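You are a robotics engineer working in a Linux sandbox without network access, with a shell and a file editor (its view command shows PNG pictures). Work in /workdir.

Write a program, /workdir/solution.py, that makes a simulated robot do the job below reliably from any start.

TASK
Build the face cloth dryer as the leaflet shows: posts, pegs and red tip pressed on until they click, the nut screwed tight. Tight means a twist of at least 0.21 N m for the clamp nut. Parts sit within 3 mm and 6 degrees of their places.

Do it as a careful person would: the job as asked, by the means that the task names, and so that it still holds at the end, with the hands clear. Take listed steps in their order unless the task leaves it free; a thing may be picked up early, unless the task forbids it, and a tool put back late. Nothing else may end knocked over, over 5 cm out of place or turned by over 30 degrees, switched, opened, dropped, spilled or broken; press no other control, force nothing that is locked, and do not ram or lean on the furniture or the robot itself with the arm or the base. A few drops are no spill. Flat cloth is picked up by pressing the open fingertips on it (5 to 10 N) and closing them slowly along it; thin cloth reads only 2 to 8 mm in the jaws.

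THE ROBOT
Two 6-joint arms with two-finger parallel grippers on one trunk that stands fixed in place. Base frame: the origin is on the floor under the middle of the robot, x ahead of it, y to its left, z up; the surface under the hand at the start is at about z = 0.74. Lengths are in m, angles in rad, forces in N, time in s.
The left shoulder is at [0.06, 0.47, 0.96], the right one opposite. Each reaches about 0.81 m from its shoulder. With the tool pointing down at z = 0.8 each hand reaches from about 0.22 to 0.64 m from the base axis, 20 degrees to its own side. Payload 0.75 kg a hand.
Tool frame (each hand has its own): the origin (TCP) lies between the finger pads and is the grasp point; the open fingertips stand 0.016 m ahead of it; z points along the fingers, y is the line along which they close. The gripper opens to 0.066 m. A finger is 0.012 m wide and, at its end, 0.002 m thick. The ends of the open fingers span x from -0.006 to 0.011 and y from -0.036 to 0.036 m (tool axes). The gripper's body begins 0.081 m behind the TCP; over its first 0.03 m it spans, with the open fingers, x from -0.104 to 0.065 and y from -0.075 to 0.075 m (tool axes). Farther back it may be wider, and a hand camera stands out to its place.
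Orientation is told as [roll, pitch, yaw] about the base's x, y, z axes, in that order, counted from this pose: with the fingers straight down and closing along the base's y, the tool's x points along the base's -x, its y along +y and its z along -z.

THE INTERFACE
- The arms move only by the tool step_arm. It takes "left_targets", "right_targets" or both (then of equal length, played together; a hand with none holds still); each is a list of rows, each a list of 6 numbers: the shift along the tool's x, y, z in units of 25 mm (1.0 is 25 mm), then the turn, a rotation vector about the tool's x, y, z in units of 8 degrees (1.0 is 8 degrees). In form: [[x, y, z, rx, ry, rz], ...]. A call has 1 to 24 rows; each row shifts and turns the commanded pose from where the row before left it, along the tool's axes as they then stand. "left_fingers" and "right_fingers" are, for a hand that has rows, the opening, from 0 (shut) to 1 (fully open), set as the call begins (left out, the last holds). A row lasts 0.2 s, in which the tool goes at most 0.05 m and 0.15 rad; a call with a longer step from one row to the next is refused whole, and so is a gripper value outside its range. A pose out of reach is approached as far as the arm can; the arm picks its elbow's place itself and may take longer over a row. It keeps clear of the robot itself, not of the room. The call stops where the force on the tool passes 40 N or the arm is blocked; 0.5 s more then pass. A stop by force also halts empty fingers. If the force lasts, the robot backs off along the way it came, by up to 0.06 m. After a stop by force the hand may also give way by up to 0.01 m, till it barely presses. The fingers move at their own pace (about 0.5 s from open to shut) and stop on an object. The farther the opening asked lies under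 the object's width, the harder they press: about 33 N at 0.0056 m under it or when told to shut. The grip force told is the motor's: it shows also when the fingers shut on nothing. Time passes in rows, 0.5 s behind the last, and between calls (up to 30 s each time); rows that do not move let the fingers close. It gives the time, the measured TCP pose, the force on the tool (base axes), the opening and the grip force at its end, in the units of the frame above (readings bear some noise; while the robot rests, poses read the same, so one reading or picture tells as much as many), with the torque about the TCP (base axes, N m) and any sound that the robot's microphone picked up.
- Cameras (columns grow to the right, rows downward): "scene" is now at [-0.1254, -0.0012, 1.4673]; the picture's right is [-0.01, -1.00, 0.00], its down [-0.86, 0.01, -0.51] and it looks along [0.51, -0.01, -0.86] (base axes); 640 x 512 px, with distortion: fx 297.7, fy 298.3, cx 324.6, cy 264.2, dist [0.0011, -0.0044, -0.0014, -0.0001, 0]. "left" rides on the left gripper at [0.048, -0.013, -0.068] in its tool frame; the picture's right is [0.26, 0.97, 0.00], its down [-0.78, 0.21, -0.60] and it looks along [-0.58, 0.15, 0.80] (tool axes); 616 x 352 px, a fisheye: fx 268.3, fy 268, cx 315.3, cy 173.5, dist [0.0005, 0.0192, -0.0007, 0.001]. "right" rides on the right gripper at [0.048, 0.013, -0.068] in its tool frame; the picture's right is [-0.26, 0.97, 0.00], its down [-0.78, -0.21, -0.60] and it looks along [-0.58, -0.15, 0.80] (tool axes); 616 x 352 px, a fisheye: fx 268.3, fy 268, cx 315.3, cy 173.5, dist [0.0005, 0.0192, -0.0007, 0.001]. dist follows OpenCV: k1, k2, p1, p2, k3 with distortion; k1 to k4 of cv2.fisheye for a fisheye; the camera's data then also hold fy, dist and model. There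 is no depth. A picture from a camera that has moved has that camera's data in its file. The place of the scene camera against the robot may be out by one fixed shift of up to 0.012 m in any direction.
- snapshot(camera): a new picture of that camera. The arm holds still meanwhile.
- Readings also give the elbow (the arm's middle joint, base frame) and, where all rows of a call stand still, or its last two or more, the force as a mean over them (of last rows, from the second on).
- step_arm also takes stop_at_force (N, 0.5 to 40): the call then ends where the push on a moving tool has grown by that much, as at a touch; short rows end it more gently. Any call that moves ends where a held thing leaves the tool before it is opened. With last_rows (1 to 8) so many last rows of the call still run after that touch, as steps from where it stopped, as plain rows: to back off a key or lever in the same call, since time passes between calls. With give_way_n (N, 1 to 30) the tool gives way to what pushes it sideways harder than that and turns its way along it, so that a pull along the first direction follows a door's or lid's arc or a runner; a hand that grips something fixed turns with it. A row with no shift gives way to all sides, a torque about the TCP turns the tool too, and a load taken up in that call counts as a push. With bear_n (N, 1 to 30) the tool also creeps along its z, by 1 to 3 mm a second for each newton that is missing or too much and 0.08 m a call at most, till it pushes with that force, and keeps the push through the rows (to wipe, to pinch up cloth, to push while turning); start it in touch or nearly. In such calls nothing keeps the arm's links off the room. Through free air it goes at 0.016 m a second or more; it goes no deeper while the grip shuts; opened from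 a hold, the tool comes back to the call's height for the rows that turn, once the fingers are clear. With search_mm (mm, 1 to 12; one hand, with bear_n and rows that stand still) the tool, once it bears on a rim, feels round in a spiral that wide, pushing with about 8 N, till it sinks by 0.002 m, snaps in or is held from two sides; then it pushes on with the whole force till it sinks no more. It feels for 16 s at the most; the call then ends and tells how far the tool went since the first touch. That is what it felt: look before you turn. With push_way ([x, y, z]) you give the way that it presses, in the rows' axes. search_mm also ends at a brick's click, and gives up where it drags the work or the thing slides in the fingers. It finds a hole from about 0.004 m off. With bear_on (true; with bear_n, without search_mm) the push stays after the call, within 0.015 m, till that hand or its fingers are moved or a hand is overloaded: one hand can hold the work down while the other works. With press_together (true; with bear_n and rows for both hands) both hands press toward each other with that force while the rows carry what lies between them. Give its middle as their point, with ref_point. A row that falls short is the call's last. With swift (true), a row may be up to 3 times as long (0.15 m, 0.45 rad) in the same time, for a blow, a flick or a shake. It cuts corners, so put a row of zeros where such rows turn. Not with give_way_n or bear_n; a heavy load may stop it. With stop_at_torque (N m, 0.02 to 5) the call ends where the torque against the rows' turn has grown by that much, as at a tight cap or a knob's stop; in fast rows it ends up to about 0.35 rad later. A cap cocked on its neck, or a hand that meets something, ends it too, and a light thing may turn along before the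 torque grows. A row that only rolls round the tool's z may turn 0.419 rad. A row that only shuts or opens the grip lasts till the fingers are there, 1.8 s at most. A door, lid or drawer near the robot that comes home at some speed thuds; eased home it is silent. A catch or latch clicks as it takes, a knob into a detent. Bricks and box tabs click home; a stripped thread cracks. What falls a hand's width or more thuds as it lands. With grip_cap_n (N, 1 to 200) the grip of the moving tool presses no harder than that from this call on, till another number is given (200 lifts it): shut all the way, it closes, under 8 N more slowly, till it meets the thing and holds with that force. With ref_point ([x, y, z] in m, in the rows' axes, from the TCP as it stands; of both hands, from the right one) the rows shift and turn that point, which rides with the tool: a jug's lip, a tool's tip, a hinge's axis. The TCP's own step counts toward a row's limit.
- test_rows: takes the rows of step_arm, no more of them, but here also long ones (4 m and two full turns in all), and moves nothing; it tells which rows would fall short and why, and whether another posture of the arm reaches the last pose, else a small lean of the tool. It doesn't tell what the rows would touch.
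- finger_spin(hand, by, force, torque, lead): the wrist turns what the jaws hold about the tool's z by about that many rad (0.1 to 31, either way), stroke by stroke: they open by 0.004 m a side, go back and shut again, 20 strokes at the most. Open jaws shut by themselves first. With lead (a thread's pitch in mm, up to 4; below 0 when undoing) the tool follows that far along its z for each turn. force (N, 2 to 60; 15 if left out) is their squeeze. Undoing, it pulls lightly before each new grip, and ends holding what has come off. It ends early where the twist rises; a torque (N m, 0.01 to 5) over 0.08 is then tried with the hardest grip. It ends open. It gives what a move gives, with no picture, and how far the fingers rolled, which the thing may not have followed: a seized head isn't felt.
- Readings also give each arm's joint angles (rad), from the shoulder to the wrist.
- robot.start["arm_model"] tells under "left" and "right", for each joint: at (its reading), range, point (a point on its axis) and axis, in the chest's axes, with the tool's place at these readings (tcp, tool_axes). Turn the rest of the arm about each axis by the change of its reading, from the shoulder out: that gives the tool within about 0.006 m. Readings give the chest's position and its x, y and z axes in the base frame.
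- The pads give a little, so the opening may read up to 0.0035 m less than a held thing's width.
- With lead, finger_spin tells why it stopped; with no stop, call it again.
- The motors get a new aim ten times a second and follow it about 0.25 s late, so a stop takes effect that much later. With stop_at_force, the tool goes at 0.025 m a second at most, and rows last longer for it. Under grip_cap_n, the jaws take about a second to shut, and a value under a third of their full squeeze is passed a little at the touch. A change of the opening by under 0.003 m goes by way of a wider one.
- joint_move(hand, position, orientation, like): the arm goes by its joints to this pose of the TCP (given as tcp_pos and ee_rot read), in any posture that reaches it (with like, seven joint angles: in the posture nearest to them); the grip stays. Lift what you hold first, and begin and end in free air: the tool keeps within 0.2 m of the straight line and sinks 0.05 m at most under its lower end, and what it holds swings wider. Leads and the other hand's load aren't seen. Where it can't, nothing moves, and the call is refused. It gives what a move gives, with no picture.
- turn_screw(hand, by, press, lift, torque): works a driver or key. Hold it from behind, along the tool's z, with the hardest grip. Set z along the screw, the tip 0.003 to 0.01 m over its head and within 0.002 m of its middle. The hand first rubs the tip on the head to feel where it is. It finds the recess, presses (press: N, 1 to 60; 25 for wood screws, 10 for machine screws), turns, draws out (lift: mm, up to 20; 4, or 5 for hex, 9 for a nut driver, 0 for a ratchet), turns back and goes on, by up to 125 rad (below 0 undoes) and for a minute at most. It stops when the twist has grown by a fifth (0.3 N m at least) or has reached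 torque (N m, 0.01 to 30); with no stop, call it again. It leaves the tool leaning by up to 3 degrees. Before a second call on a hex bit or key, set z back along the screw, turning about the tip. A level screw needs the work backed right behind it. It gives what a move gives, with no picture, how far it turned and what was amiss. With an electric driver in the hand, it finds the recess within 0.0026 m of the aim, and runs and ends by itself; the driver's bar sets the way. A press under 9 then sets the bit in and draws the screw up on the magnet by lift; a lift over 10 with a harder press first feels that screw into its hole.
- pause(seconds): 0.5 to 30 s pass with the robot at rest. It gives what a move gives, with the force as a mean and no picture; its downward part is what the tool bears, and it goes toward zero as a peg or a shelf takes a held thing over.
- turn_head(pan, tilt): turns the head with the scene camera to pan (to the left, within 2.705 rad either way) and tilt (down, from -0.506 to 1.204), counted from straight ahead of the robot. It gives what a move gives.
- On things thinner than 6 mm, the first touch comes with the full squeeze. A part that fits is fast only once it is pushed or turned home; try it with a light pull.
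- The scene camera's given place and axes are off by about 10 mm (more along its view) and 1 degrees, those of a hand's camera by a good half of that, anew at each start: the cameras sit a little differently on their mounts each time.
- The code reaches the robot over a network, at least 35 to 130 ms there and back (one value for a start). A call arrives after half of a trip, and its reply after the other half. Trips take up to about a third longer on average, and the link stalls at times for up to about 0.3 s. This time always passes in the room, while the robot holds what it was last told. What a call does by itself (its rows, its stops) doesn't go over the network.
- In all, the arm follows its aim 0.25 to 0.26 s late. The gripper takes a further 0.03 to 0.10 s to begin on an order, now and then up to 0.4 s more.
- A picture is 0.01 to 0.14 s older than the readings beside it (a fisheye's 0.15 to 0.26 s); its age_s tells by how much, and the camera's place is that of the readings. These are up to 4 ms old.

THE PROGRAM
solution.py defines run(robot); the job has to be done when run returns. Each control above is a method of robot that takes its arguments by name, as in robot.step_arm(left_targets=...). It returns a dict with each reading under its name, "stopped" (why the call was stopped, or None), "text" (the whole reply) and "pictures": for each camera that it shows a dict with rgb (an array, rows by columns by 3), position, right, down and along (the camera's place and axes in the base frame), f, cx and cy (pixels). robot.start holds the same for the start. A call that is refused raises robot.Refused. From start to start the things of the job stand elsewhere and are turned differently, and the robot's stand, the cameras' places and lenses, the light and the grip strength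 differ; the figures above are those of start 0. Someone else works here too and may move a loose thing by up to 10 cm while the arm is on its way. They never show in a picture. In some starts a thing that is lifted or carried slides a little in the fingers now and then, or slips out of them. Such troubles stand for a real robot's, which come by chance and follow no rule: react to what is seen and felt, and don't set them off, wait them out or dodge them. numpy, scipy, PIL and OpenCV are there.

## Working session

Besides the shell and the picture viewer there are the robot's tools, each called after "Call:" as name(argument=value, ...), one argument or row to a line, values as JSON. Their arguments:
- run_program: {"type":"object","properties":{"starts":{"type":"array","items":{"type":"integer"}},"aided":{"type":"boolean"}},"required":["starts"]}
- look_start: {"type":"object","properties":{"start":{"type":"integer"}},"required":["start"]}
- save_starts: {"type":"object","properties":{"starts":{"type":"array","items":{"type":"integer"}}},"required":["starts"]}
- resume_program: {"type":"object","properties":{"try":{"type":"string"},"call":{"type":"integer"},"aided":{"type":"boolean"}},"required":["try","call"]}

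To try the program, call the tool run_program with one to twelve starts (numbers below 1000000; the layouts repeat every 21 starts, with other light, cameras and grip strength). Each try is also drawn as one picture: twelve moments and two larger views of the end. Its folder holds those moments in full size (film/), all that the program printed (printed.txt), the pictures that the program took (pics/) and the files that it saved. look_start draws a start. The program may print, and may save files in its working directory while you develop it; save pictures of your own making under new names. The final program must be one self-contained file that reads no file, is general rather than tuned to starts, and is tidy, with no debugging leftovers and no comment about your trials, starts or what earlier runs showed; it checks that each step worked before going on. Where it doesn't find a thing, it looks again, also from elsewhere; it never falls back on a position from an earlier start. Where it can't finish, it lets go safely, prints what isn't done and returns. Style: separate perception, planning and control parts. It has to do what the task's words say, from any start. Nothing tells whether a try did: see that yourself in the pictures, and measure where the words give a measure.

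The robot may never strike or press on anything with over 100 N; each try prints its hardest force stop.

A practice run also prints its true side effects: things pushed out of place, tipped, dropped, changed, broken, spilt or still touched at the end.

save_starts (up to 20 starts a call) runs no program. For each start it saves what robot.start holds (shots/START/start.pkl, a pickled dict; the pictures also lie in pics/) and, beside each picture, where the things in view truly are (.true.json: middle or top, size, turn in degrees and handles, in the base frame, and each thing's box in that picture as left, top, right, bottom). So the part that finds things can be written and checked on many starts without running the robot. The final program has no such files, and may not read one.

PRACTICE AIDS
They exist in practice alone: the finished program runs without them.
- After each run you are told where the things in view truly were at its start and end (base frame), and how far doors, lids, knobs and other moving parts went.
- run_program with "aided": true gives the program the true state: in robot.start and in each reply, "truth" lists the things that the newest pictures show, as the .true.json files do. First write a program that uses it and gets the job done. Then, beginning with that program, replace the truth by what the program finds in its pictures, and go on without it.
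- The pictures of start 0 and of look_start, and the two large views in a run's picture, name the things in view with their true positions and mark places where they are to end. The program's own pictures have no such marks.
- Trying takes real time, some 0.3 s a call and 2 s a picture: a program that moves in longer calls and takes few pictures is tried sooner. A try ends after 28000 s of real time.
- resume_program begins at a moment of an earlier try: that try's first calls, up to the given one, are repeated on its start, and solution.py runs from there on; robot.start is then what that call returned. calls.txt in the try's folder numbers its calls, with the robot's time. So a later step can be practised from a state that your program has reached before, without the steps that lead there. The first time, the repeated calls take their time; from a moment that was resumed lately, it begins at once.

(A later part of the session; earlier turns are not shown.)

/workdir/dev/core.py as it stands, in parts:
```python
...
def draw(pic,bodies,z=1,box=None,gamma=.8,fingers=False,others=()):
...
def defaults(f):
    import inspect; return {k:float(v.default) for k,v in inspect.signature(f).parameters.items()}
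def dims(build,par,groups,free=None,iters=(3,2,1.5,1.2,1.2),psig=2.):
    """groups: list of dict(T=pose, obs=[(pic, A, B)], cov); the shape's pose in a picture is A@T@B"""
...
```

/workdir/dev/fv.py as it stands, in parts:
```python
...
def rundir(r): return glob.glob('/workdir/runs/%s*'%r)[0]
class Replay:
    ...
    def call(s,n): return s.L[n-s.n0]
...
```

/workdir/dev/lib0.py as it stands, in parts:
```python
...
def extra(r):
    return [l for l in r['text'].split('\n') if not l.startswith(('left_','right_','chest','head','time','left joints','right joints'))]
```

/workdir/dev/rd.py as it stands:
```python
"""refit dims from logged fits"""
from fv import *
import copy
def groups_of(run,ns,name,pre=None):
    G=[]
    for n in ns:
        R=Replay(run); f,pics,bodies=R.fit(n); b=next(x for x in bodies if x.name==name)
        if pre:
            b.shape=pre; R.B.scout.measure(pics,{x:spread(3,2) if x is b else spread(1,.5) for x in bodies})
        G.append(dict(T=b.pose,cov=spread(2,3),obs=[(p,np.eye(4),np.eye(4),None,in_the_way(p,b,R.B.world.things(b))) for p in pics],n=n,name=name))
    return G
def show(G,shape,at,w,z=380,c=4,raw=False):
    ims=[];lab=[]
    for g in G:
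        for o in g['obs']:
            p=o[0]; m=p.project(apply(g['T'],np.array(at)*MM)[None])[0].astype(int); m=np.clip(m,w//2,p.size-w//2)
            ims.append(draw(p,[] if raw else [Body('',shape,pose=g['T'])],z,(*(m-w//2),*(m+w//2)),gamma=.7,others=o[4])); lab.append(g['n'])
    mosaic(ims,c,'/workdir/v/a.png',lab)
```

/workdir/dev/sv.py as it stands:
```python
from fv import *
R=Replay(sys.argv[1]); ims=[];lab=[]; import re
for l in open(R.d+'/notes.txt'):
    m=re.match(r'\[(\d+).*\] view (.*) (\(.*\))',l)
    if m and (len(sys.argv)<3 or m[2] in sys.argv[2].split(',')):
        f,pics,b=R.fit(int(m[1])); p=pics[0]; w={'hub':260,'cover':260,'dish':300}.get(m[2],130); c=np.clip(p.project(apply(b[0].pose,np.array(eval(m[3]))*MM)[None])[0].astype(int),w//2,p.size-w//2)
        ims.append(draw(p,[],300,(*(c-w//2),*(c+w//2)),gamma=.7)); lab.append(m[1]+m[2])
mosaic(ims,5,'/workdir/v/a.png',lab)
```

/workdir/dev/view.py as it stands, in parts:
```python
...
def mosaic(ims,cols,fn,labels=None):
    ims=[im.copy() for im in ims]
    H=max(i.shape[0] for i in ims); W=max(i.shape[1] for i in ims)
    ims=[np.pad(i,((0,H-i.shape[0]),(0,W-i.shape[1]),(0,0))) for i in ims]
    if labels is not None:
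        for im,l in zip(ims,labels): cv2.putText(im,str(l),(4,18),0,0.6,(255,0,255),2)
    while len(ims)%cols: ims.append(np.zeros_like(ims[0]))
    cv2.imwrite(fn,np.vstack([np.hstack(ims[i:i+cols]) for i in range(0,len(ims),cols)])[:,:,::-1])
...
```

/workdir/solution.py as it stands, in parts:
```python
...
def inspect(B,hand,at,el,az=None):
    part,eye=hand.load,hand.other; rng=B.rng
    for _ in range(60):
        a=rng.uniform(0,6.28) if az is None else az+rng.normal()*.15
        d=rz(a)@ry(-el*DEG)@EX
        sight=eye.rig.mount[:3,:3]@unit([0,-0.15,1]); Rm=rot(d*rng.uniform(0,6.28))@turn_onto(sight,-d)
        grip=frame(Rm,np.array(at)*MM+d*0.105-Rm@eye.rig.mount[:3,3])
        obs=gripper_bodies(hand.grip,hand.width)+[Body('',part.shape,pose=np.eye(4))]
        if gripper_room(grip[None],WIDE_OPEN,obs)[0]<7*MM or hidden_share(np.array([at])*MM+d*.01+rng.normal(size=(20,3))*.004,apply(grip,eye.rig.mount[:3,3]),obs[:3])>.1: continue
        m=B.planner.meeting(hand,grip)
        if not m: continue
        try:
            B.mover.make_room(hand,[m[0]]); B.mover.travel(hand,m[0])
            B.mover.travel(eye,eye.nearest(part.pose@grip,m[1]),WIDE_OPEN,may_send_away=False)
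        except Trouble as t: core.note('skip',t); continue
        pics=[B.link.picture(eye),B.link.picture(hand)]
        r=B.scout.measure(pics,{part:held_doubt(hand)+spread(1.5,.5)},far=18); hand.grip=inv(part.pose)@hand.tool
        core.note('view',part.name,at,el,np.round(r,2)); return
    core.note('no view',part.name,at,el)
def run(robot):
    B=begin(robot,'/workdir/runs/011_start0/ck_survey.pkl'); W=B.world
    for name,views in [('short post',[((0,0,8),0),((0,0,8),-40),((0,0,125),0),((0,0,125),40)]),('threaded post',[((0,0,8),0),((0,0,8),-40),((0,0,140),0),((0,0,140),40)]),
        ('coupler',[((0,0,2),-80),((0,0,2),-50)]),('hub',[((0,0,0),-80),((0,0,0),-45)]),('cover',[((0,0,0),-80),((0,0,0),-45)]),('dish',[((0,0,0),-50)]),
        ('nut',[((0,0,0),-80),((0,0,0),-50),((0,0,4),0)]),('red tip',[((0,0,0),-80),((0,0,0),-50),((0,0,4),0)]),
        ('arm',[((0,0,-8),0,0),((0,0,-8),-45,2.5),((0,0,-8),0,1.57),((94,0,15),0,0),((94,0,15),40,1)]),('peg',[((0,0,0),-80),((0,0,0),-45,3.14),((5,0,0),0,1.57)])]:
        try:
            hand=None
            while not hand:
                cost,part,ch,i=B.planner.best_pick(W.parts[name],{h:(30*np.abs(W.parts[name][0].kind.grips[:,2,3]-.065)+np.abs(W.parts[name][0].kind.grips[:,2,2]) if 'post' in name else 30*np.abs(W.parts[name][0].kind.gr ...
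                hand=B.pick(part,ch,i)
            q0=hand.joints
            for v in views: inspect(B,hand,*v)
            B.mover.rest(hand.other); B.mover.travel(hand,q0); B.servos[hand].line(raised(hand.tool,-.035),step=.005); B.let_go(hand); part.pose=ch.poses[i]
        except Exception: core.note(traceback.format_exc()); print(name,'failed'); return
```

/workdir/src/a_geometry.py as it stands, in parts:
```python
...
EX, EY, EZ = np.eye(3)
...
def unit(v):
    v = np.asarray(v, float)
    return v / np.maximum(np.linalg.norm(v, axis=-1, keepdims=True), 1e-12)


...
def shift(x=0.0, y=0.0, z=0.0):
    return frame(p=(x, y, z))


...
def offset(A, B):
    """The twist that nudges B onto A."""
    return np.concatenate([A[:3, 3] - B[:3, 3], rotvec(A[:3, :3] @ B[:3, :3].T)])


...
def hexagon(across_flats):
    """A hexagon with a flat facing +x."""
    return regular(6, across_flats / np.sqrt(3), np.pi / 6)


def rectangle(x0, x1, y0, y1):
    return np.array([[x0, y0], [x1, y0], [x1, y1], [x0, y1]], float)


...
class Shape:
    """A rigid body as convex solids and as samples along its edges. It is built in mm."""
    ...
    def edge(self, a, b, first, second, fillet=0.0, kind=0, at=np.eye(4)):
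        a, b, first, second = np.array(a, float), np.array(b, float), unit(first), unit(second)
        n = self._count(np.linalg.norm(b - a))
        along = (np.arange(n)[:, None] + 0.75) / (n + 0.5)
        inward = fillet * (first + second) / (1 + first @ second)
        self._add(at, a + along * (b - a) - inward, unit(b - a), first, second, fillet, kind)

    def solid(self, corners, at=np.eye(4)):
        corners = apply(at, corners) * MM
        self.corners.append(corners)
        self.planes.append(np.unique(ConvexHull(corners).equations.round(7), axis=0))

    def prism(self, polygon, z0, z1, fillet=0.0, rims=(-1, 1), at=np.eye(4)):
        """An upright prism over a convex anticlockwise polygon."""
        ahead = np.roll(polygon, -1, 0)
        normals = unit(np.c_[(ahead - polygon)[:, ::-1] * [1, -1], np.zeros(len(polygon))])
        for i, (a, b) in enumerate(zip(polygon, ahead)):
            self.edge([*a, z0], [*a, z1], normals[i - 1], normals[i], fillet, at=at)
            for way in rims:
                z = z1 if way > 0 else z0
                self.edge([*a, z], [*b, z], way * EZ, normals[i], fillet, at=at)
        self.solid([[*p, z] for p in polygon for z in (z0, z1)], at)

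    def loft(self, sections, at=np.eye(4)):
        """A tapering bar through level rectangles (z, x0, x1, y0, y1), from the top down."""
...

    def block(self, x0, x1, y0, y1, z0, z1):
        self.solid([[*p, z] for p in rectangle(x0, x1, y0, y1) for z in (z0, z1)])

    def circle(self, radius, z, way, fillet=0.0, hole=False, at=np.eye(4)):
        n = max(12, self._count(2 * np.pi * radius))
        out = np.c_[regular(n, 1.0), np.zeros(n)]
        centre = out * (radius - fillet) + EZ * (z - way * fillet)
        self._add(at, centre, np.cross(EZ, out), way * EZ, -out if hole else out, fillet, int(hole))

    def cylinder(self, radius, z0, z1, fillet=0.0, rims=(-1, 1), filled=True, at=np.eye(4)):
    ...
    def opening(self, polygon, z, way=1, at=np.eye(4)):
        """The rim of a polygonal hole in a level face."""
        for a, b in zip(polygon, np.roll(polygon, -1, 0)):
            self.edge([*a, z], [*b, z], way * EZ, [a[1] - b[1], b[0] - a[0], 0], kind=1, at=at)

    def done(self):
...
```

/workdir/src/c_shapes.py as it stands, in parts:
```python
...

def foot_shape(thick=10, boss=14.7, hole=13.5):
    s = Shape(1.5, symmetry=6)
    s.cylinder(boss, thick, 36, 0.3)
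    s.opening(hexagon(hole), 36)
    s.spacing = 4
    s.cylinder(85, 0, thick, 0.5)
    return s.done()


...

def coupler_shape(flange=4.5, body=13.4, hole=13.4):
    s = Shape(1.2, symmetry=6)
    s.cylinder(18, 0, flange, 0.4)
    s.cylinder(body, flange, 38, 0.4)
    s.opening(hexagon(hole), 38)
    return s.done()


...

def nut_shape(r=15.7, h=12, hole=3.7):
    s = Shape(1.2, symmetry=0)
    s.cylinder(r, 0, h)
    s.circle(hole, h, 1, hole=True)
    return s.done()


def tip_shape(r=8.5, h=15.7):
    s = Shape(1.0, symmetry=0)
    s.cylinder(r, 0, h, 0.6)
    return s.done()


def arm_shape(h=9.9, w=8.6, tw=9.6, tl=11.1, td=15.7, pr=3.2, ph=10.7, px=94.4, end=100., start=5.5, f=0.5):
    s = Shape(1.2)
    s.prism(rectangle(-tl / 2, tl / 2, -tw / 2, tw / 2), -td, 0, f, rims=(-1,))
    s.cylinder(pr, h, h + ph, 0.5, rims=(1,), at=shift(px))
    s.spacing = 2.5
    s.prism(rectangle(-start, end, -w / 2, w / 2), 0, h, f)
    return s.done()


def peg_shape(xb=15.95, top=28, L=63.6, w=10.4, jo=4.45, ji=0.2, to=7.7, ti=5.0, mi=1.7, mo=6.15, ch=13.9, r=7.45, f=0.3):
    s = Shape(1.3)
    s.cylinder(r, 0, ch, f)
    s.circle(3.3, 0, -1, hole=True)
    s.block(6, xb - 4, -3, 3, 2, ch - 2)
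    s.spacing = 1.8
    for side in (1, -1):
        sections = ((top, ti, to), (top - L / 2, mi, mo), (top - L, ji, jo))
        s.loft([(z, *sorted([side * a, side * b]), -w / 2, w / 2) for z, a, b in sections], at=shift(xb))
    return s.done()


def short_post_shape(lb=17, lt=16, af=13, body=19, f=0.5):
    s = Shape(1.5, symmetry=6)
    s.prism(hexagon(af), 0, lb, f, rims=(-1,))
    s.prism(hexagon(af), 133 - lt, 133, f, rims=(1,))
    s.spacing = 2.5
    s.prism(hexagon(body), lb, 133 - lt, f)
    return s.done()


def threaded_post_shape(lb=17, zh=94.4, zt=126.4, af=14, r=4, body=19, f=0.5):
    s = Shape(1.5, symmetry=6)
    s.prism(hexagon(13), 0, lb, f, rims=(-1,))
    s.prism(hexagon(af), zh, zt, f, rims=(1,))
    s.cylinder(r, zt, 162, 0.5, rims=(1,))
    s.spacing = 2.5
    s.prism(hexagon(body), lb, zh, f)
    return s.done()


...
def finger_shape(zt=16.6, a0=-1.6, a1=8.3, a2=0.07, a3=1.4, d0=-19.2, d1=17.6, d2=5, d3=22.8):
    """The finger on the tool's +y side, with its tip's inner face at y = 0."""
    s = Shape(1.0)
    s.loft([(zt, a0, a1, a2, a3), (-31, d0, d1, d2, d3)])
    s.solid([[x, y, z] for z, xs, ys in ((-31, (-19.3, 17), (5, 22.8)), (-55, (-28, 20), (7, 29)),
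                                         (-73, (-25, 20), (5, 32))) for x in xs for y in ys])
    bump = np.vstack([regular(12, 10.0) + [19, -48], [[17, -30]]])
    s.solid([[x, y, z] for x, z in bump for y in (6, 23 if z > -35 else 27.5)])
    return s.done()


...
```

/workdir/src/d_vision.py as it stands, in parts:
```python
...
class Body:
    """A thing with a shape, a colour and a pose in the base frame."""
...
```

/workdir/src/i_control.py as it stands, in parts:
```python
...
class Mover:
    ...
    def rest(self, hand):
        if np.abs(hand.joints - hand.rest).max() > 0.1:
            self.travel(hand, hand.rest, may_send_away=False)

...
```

View /workdir/v/a.png

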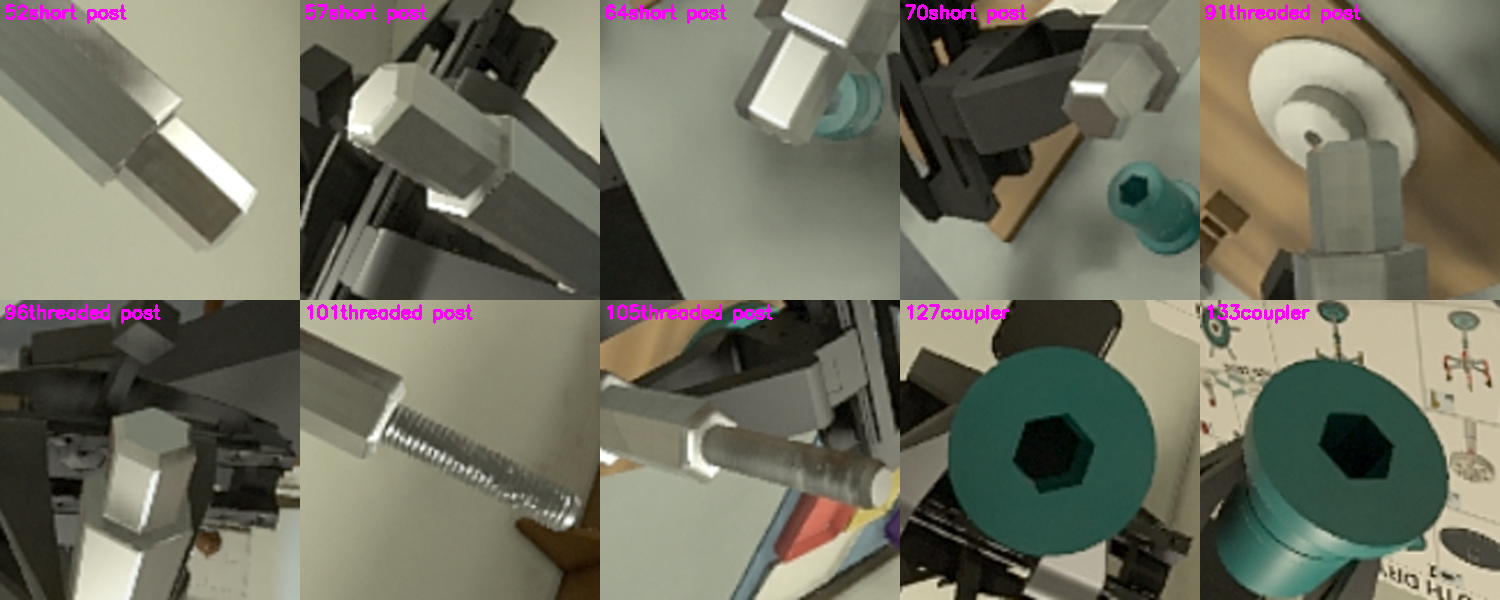

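```bash
cd /workdir/dev; python - <<'EOF'
from fv import *
R=Replay('014')
for n in (131,134):
    nm,k,r=R.call(n); print(n,nm,len(k.get('left_targets',[])),r['left_joint angles'],r['left_tcp_pos'],r['time'],r['stopped'],extra(r))
print(np.round(R.call(134)[1]['left_targets'],2)[:,:].tolist())
EOF
cd ..; python - <<'EOF'
s=open('solution.py').read()
a=s.index("[('short post',[("); b=s.index("('hub',[")
s=s[:a]+"["+s[b:]
s=s.replace("B.mover.rest(hand.other); B.mover.travel","B.mover.travel")
open('solution.py','w').write(s)
EOF
```

```text
131 step_arm 20 [1.0, 0.634, 0.0, 1.918, 0.349, -0.668, -0.333] [0.407, 0.0083, 0.8517] 301.0 None []
134 step_arm 20 [0.621, 0.052, 0.0, 2.005, 0.374, -0.009, -0.37] [0.4815, 0.1695, 1.0237] 304.1 None ["left hand out of reach, approached as far as the arm can: row 9 (row 9: the arm can't take that pose from this posture; short by 0.029 m and 0.035 rad)"]
[[-1.14, 0.28, -0.9, -0.02, -0.2, -0.06], [-1.05, 0.28, -0.94, -0.02, -0.2, -0.06], [0.0, 0.0, 0.0, 0.0, 0.0, 0.0], [-0.75, 1.31, -0.1, -0.15, 0.26, -0.27], [-0.75, 1.31, -0.28, -0.17, 0.26, -0.25], [-0.73, 1.3, -0.45, -0.19, 0.25, -0.23], [-0.68, 1.29, -0.61, -0.21, 0.25, -0.22], [-0.61, 1.27, -0.76, -0.24, 0.25, -0.21], [-0.52, 1.24, -0.9, -0.27, 0.25, -0.21], [-0.41, 1.21, -1.02, -0.3, 0.26, -0.21], [-0.29, 1.18, -1.12, -0.33, 0.26, -0.22], [-0.16, 1.15, -1.2, -0.36, 0.27, -0.24], [-0.01, 1.11, -1.26, -0.39, 0.27, -0.26], [0.13, 1.07, -1.29, -0.42, 0.27, -0.29], [0.29, 1.02, -1.31, -0.44, 0.28, -0.32], [0.44, 0.97, -1.31, -0.46, 0.28, -0.35], [0.59, 0.93, -1.29, -0.47, 0.28, -0.39], [0.73, 0.87, -1.24, -0.49, 0.28, -0.43], [0.87, 0.82, -1.19, -0.49, 0.28, -0.48], [0.0, 0.0, 0.0, 0.0, 0.0, 0.0]]
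```

Call:
resume_program(
  try="011_start0",
  call=37,
)

```text
start 0: the program ran to its end; ended at 419 s after 163 calls; force stops 0; side effects: none; picture: runs/015_start0/film.png
truly, at the start (base frame, m): dryer foot middle [0.587, -0.046, 0.758], turned -85.0 degrees; drip dish middle [0.577, 0.288, 0.757], turned 2.0 degrees; arm hub middle [0.663, 0.113, 0.766], turned 81.0 degrees; dryer arm middle [0.403, -0.279, 0.753], turned -86.0 degrees; dryer arm middle [0.343, -0.253, 0.745], turned 91.0 degrees; dryer arm middle [0.451, -0.291, 0.753], turned 148.0 degrees; dryer arm middle [0.319, -0.477, 0.742], turned -56.0 degrees; dryer arm middle [0.621, -0.257, 0.753], turned -68.0 degrees; dryer arm middle [0.404, -0.095, 0.745], turned -131.0 degrees; hub cover middle [0.467, 0.147, 0.756], turned 58.0 degrees; short post middle [0.468, 0.335, 0.814], turned -90.0 degrees; post coupler middle [0.416, 0.026, 0.759], turned -106.0 degrees; threaded post middle [0.468, 0.275, 0.829], turned -90.0 degrees; hanging peg middle [0.628, -0.379, 0.755], turned 73.0 degrees; hanging peg middle [0.558, -0.197, 0.747], turned 14.0 degrees; hanging peg middle [0.625, -0.2, 0.747], turned 67.0 degrees
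truly, at the end (base frame, m): dryer foot middle [0.587, -0.046, 0.758], turned -85.0 degrees; drip dish middle [0.579, 0.288, 0.757], turned 2.0 degrees; arm hub middle [0.661, 0.111, 0.766], turned 82.0 degrees; dryer arm middle [0.403, -0.279, 0.753], turned -86.0 degrees; dryer arm middle [0.343, -0.253, 0.745], turned 91.0 degrees; dryer arm middle [0.451, -0.291, 0.753], turned 148.0 degrees; dryer arm middle [0.319, -0.477, 0.742], turned -56.0 degrees; dryer arm middle [0.621, -0.257, 0.753], turned -68.0 degrees; dryer arm middle [0.402, -0.095, 0.745], turned -129.0 degrees; hub cover middle [0.464, 0.15, 0.756], turned 57.0 degrees; short post middle [0.468, 0.336, 0.814], turned -90.0 degrees; post coupler middle [0.416, 0.026, 0.759], turned -106.0 degrees; threaded post middle [0.468, 0.276, 0.829], turned -90.0 degrees; hanging peg middle [0.628, -0.379, 0.755], turned 73.0 degrees; hanging peg middle [0.558, -0.197, 0.747], turned 14.0 degrees; hanging peg middle [0.625, -0.2, 0.747], turned 67.0 degrees
```

```bash
cd /workdir/runs/015_start0; cut -c1-200 notes.txt | grep -v '^  *[~^F]' | grep -v '\] view'; cd ../../dev; python sv.py 015
```

```text
[39 80s 2c]   look hub 0.89 [ 1.1  1.1 -0.9  0.2  0.   0.2]
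[45 88s 2c]   grip hub left miss [ 0.  -0.2  0.1] width 26.2/28.0
[46 90s 2c] no view hub (0, 0, 0) -80
[46 90s 2c] no view hub (0, 0, 0) -45
[53 100s 2c]   look cover 0.77 [-0.2  0.9 -0.7  0.8 -2.3  0.1]
[59 107s 2c]   grip cover left miss [-0.1  0.6  0.6] width 37.0/36.4
[60 109s 2c] no view cover (0, 0, 0) -80
[74 141s 3c]   look dish 0.93 [-0.4  1.3 -0.4 -0.1  0.2 -0.1]
[79 147s 3c]   grip dish left miss [-1.  -0.  -0.3] width 38.8/40.6
[80 149s 3c] no view dish (0, 0, 0) -50
[87 162s 4c]   look nut 0.73 [ 1.  -0.6 -1.4  1.1  1.5 -0.3]
[93 169s 4c]   grip nut left miss [ 0.3 -0.5  0.3] width 30.5/31.4
[117 231s 10c]   look red tip 0.97 [-1.3  1.9  1.9 -0.6 -1.1  0.8]
[123 239s 10c]   grip red tip left miss [0.8 0.4 0.4] width 17.1/17.0
[148 306s 13c]   look arm 0.83 [-0.4  1.3 -0.   0.  -0.3 -0.1]
[151 310s 13c]   grip arm right miss [ 0.7  0.3 -1. ] width 8.9/9.9
[152 312s 13c] no view arm (0, 0, -8) 0
[157 321s 14c] no view arm (0, 0, -8) 0
[180 378s 17c]   look peg 0.83 [ 0.6 -0.1  0.4 -1.6  0.3 -0.1]
[184 383s 17c]   grip peg right miss [1.  0.6 0.2] width 13.6/15.0
[196 408s 18c] no view peg (5, 0, 0) 0
```

View /workdir/v/a.png

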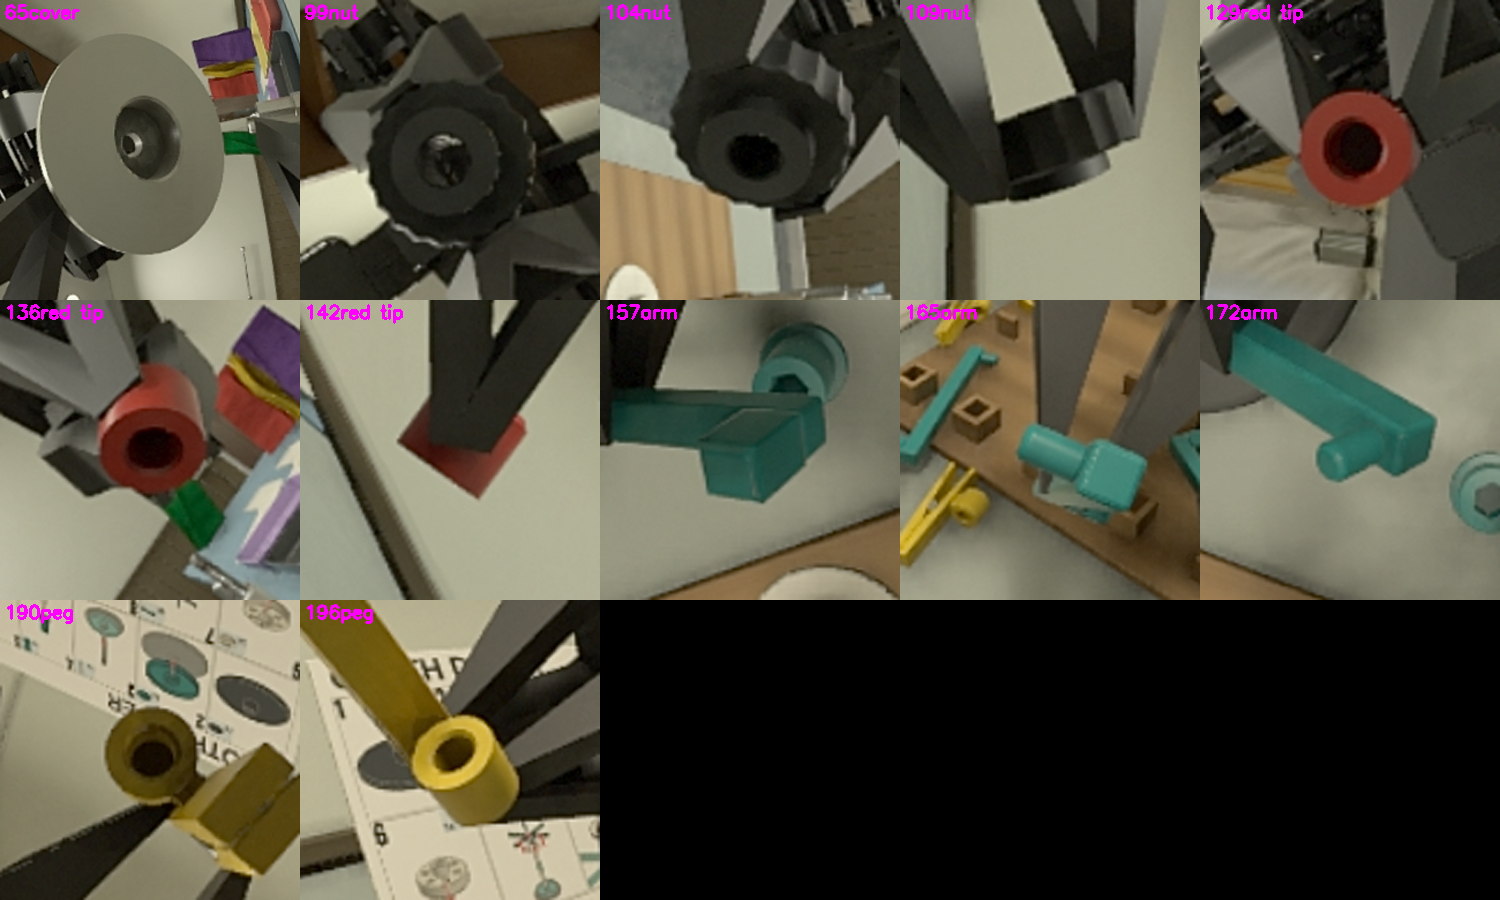

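```bash
cd /workdir
python - <<'EOF'
p='src/a_geometry.py'; s=open(p).read()
a=s.index("    def prism(self"); b=s.index("    def block(self")
s=s[:a]+'''    def loft(self, sections, fillet=0.0, rims=(-1, 1), at=np.eye(4)):
        """A bar through level convex anticlockwise polygons, each with its z, from the bottom up."""
        rings = [np.c_[polygon, np.full(len(polygon), z)] for z, polygon in sections]
        sides = [unit(np.cross(np.roll(a, -1, 0) - a, b - a)) for a, b in zip(rings, rings[1:])]
        for a, b, faces in zip(rings, rings[1:], sides):
            for i in range(len(a) if b[0, 2] - a[0, 2] > 3 else 0):
                self.edge(a[i], b[i], faces[i - 1], faces[i], fillet, at=at)
            self.solid(np.vstack([a, b]), at)
        ends = [np.tile(way * EZ, (len(rings[0]), 1)) if way in rims else faces for way, faces in ((-1, sides[0]), (1, sides[-1]))]
        for ring, below, above in zip(rings, ends[:1] + sides, sides + ends[1:]):
            for i in range(len(ring) if below[0] @ above[0] < 0.95 else 0):
                self.edge(ring[i - 1], ring[i], below[i - 1], above[i - 1], fillet, at=at)

    def prism(self, polygon, z0, z1, fillet=0.0, at=np.eye(4)):
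        self.loft([(z0, polygon), (z1, polygon)], fillet, at=at)

    def spigot(self, outline, root, end, lead_in, taper, fillet=0.0):
        """A bar from its root to a tapered end; outline gives its polygon for an inset."""
        way = int(np.sign(end - root))
        self.loft([(root, outline(0)), (end - way * lead_in, outline(0)), (end, outline(taper))][::way], fillet, (way,))

'''+s[b:]
open(p,'w').write(s)
p='src/c_shapes.py'; s=open(p).read()
def rep(name,new):
    global s
    a=s.index("def %s("%name); b=s.index("\n\n\n",a); s=s[:a]+new.strip()+s[b:]
rep('short_post_shape','''
def short_post_shape(lb=24, lt=16, ab=13.6, at=12.5, body=19, c=1.5, t=1.3, L=133):
    s = Shape(1.5, symmetry=6)
    s.spigot(lambda inset: hexagon(ab - 2 * inset), lb, 0, c, t)
    s.spigot(lambda inset: hexagon(at - 2 * inset), L - lt, L, c, t)
    s.spacing = 2.5
    s.prism(hexagon(body), lb, L - lt)
    return s.done()''')
rep('threaded_post_shape','''
def threaded_post_shape(lb=16, ab=12.8, zh=94.4, zt=126.4, af=14, r=4, body=19, c=1.5, t=1.3, L=162):
    s = Shape(1.5, symmetry=6)
    s.spigot(lambda inset: hexagon(ab - 2 * inset), lb, 0, c, t)
    s.spigot(lambda inset: hexagon(af - 2 * inset), zh, zt, c, t)
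    s.cylinder(r, zt, L, 1, rims=(1,))
    s.spacing = 2.5
    s.prism(hexagon(body), lb, zh)
    return s.done()''')
rep('arm_shape','''
def arm_shape(h=9.9, w=8.6, tw=9.6, tl=11.1, td=15.7, pr=3.2, ph=10.7, px=94.4, end=100., start=5.5, f=0.5, c=1.2, t=1.0, pf=0.8):
    s = Shape(1.2)
    s.spigot(lambda inset: rectangle(inset - tl / 2, tl / 2 - inset, inset - tw / 2, tw / 2 - inset), 0, -td, c, t)
    s.cylinder(pr, h, h + ph, pf, rims=(1,), at=shift(px))
    s.spacing = 2.5
    s.prism(rectangle(-start, end, -w / 2, w / 2), 0, h, f)
    return s.done()''')
rep('nut_shape','''
def nut_shape(r=15.7, h=12.7, hole=3.7, collar=9.7, under=3, sink=5):
    s = Shape(1.2, symmetry=0)
    s.cylinder(r, under, h)
    s.cylinder(collar, 0, under, rims=(-1,))
    s.circle(hole, h, 1, hole=True)
    s.circle(sink, 0, -1, hole=True)
    return s.done()''')
rep('tip_shape','''
def tip_shape(r=8.5, h=15.7, f=0.6, sink=5.3):
    s = Shape(1.0, symmetry=0)
    s.cylinder(r, 0, h, f)
    s.circle(sink, 0, -1, hole=True)
    return s.done()''')
s=s.replace("r=7.45, f=0.3):","r=7.45, f=0.3, sink=4.5):").replace("s.circle(3.3, 0, -1, hole=True)","s.circle(sink, 0, -1, hole=True)")
s=s.replace("""        sections = ((top, ti, to), (top - L / 2, mi, mo), (top - L, ji, jo))
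        s.loft([(z, *sorted([side * a, side * b]), -w / 2, w / 2) for z, a, b in sections], at=shift(xb))""","""        sections = ((top - L, ji, jo), (top - L / 2, mi, mo), (top, ti, to))
        s.loft([(z, rectangle(*sorted([side * a, side * b]), -w / 2, w / 2)) for z, a, b in sections], at=shift(xb))""")
s=s.replace("s.loft([(zt, a0, a1, a2, a3), (-31, d0, d1, d2, d3)])","s.loft([(-31, rectangle(d0, d1, d2, d3)), (zt, rectangle(a0, a1, a2, a3))], rims=(1,))")
s=s.replace("def coupler_shape(flange=4.5, body=13.4, hole=13.4):","def coupler_shape(flange=4.5, body=13.4, hole=13.4, low=13):").replace("    s.opening(hexagon(hole), 38)\n","    s.opening(hexagon(hole), 38)\n    s.opening(hexagon(low), 0, -1)\n")
s=s.replace("def foot_shape(thick=10, boss=14.7, hole=13.5)","def foot_shape(thick=10, boss=14.8, hole=14.1)")
open(p,'w').write(s)
EOF
cd dev; cat > t30.py <<'EOF'
from rd import *
import re
def views(run,name,kinds=('view','look')):
    return [int(m[1]) for l in open(rundir(run)+'/notes.txt') for m in [re.match(r'\[(\d+)\S* \S* \S*\] +(view|look) (.*?) [\(\d]',l)] if m and m[3]==name and m[2] in kinds]
def refit(name,build,runs,extra=(),free=None,**init):
    par=defaults(build); par.update(init)
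    for it in range(2):
        sh=build(**par); G=[g for r in runs for g in groups_of(r,views(r,name),name,sh)]+[g for r,ns in extra for g in groups_of(r,ns,name,sh)]
        par=dims(build,par,G,free)
    return G,build(**par)
if __name__=='__main__':
    G,sh=refit('short post',short_post_shape,['014'],[('012',[132,135,143])]); 
    H,sh2=refit('threaded post',threaded_post_shape,['014'])
    ims=[]
    for g,s in [(g,sh) for g in G[1:6]]+[(g,sh2) for g in H]:
        p=g['obs'][0][0]; ims.append(draw(p,[Body('',s,pose=g['T'])],380,'auto',gamma=.7,others=g['obs'][0][4]))
    mosaic(ims,4,'/workdir/v/a.png')
EOF
python t30.py
```

```text
short_post_shape lb=22.78, lt=15.93, ab=13.98, at=12.02, body=18.96, c=1.07, t=1.10, L=132.48 | mad 0.25
short_post_shape lb=22.22, lt=15.73, ab=14.02, at=11.99, body=18.95, c=0.79, t=1.07, L=131.85 | mad 0.24
threaded_post_shape lb=15.66, ab=12.94, zh=93.20, zt=125.82, af=14.04, r=3.87, body=18.99, c=1.24, t=1.43, L=161.68 | mad 0.27
threaded_post_shape lb=15.53, ab=12.95, zh=93.01, zt=125.48, af=14.00, r=3.85, body=18.97, c=1.06, t=1.38, L=161.51 | mad 0.26
```

View /workdir/v/a.png

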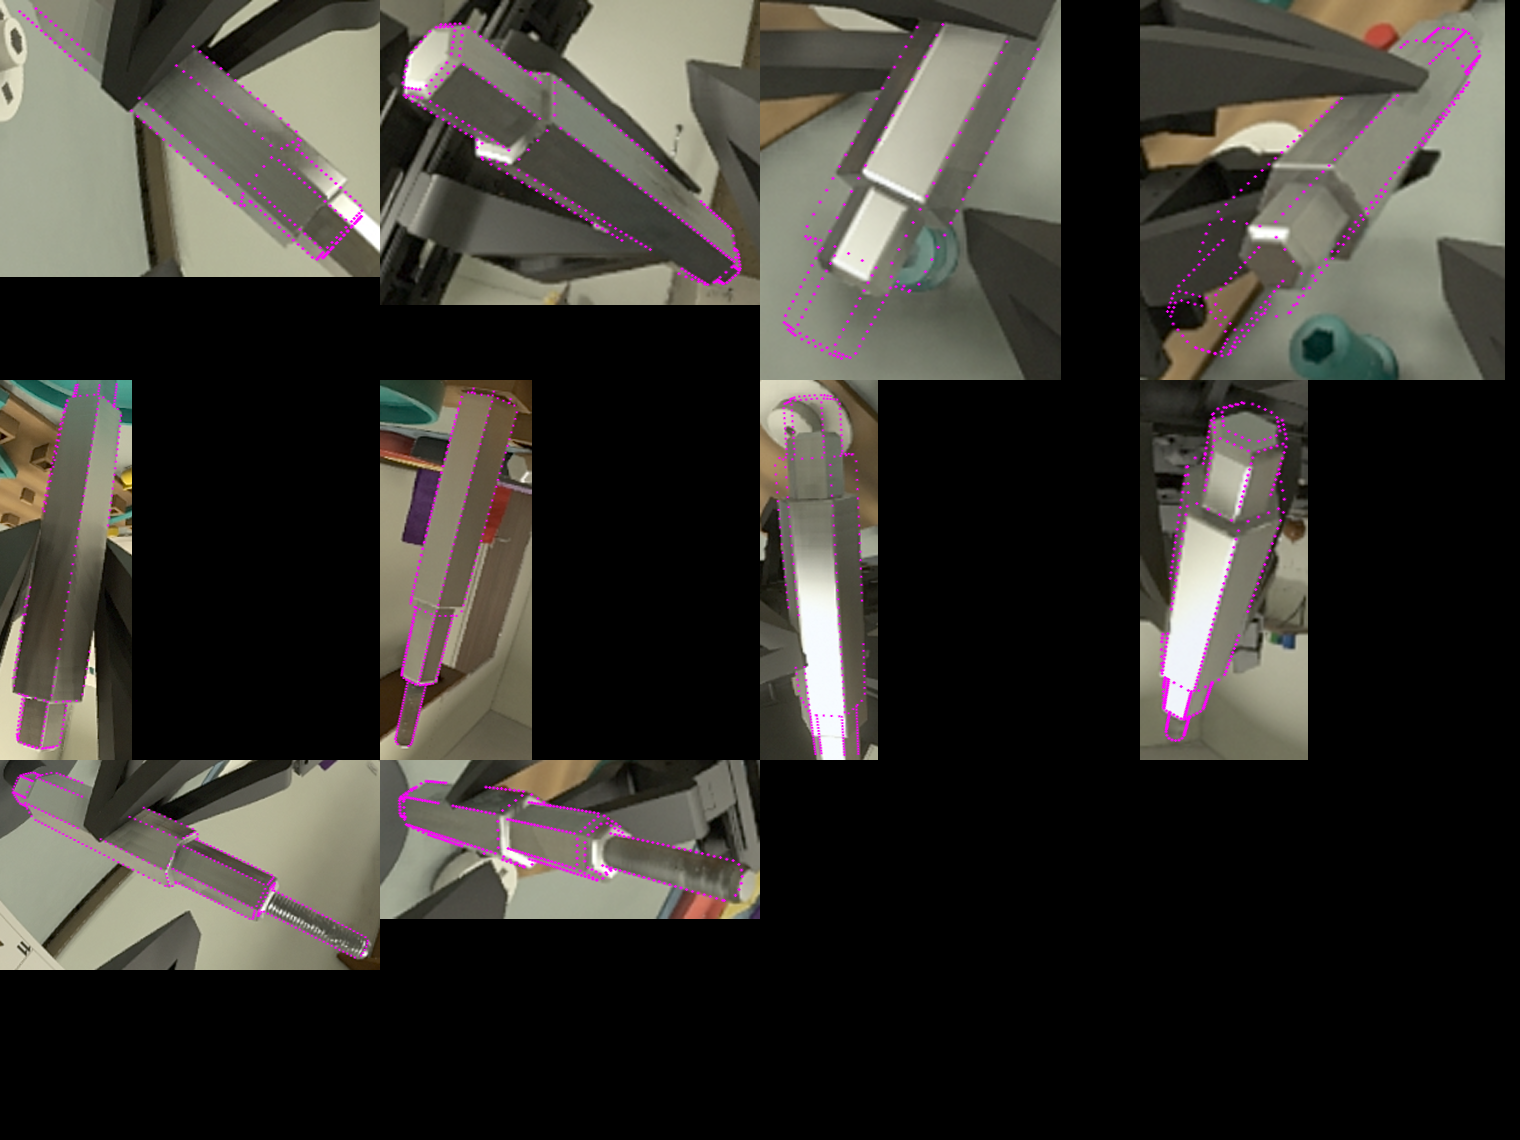

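```bash
cd /workdir; python - <<'EOF'
p='src/c_shapes.py'; s=open(p).read()
s=s.replace("lb=24, lt=16, ab=13.6, at=12.5, body=19, c=1.5, t=1.3, L=133","lb=22, lt=16, ab=14, at=12, body=19, c=1.4, t=1.3, L=133")
s=s.replace("lb=16, ab=12.8, zh=94.4, zt=126.4, af=14, r=4, body=19, c=1.5, t=1.3, L=162","lb=16, ab=13, zh=93.5, zt=126, af=14, r=3.9, body=19, c=1.4, t=1.3, L=162")
open(p,'w').write(s)
EOF
cd dev; python - <<'EOF'
from fv import *
R=Replay('014')
for f in R.F:
    i=list(f['doubts'])[0]; a,b=f['before']['parts'][i][1],f['after']['parts'][i][1]
    print(f['n'],R.parts[i].name,np.round(offset(inv(a)@b,np.eye(4))/([MM]*3+[DEG]*3),1),np.round(f['r'],2),[np.round(p[3]/([MM]*3+[DEG]*3),1) for p in f['pics'][1:]])
EOF
python fv.py 014 52 91 when=before z=380
```

```text
40 short post [-2.2  1.2 -0.2  0.   0.3  3.1] [0.92] []
52 short post [ 1.2 -4.2  9.   0.3 -0.4 -2.4] [0.55] [array([-0.2,  0.5,  1.1, -0.1,  0. , -0. ])]
57 short post [-0.8  3.5 -6.   3.5  0.7  0.2] [0.55] [array([ 0.3,  0.3,  0.2, -0. ,  0.1,  0.1])]
64 short post [-1.9  0.3  4.9 -3.4 -0.6  0.7] [0.39] [array([-0.3, -0. , -0.2, -0.1, -0. , -0.1])]
70 short post [-0.5  1.   1.2  2.1  0.5 -4.5] [0.36] [array([ 0.4, -0.6, -0.5, -0.1,  0. , -0. ])]
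81 threaded post [-0.4 -0.5  0.4 -1.3  0.  -0.1] [0.86] []
91 threaded post [-3.1  4.  -3.4  2.9  0.6  1.3] [0.65] [array([ 0.3, -0.2,  0.8, -0. ,  0.2, -0.2])]
96 threaded post [-0.2  1.   1.3 -2.1 -0.4 -1.2] [0.77] [array([-0. , -0.3,  0.3, -0. ,  0.1, -0.3])]
101 threaded post [-1.9  1.7  0.5  0.3  0.2  1.7] [0.72] [array([-0.7,  0.1,  0.5, -0. , -0.1, -0.1])]
105 threaded post [-1.6  0.9 -1.9 -0.2 -0.1 -0.3] [0.71] [array([ 0.3,  0.2, -0.3,  0. , -0. ,  0. ])]
114 coupler [-0.3 -0.6  1.1  0.1 -0.4 -3.7] [0.89] []
127 coupler [-2.2  1.   1.7  0.  -0.5 -0.8] [0.8] [array([ 0. , -0.7, -0.7, -0. , -0. ,  0. ])]
133 coupler [-2.6  0.2  0.  -0.6  1.3  0.5] [0.78] [array([ 0.2, -1. , -2. , -0.1, -0.1,  0. ])]
```

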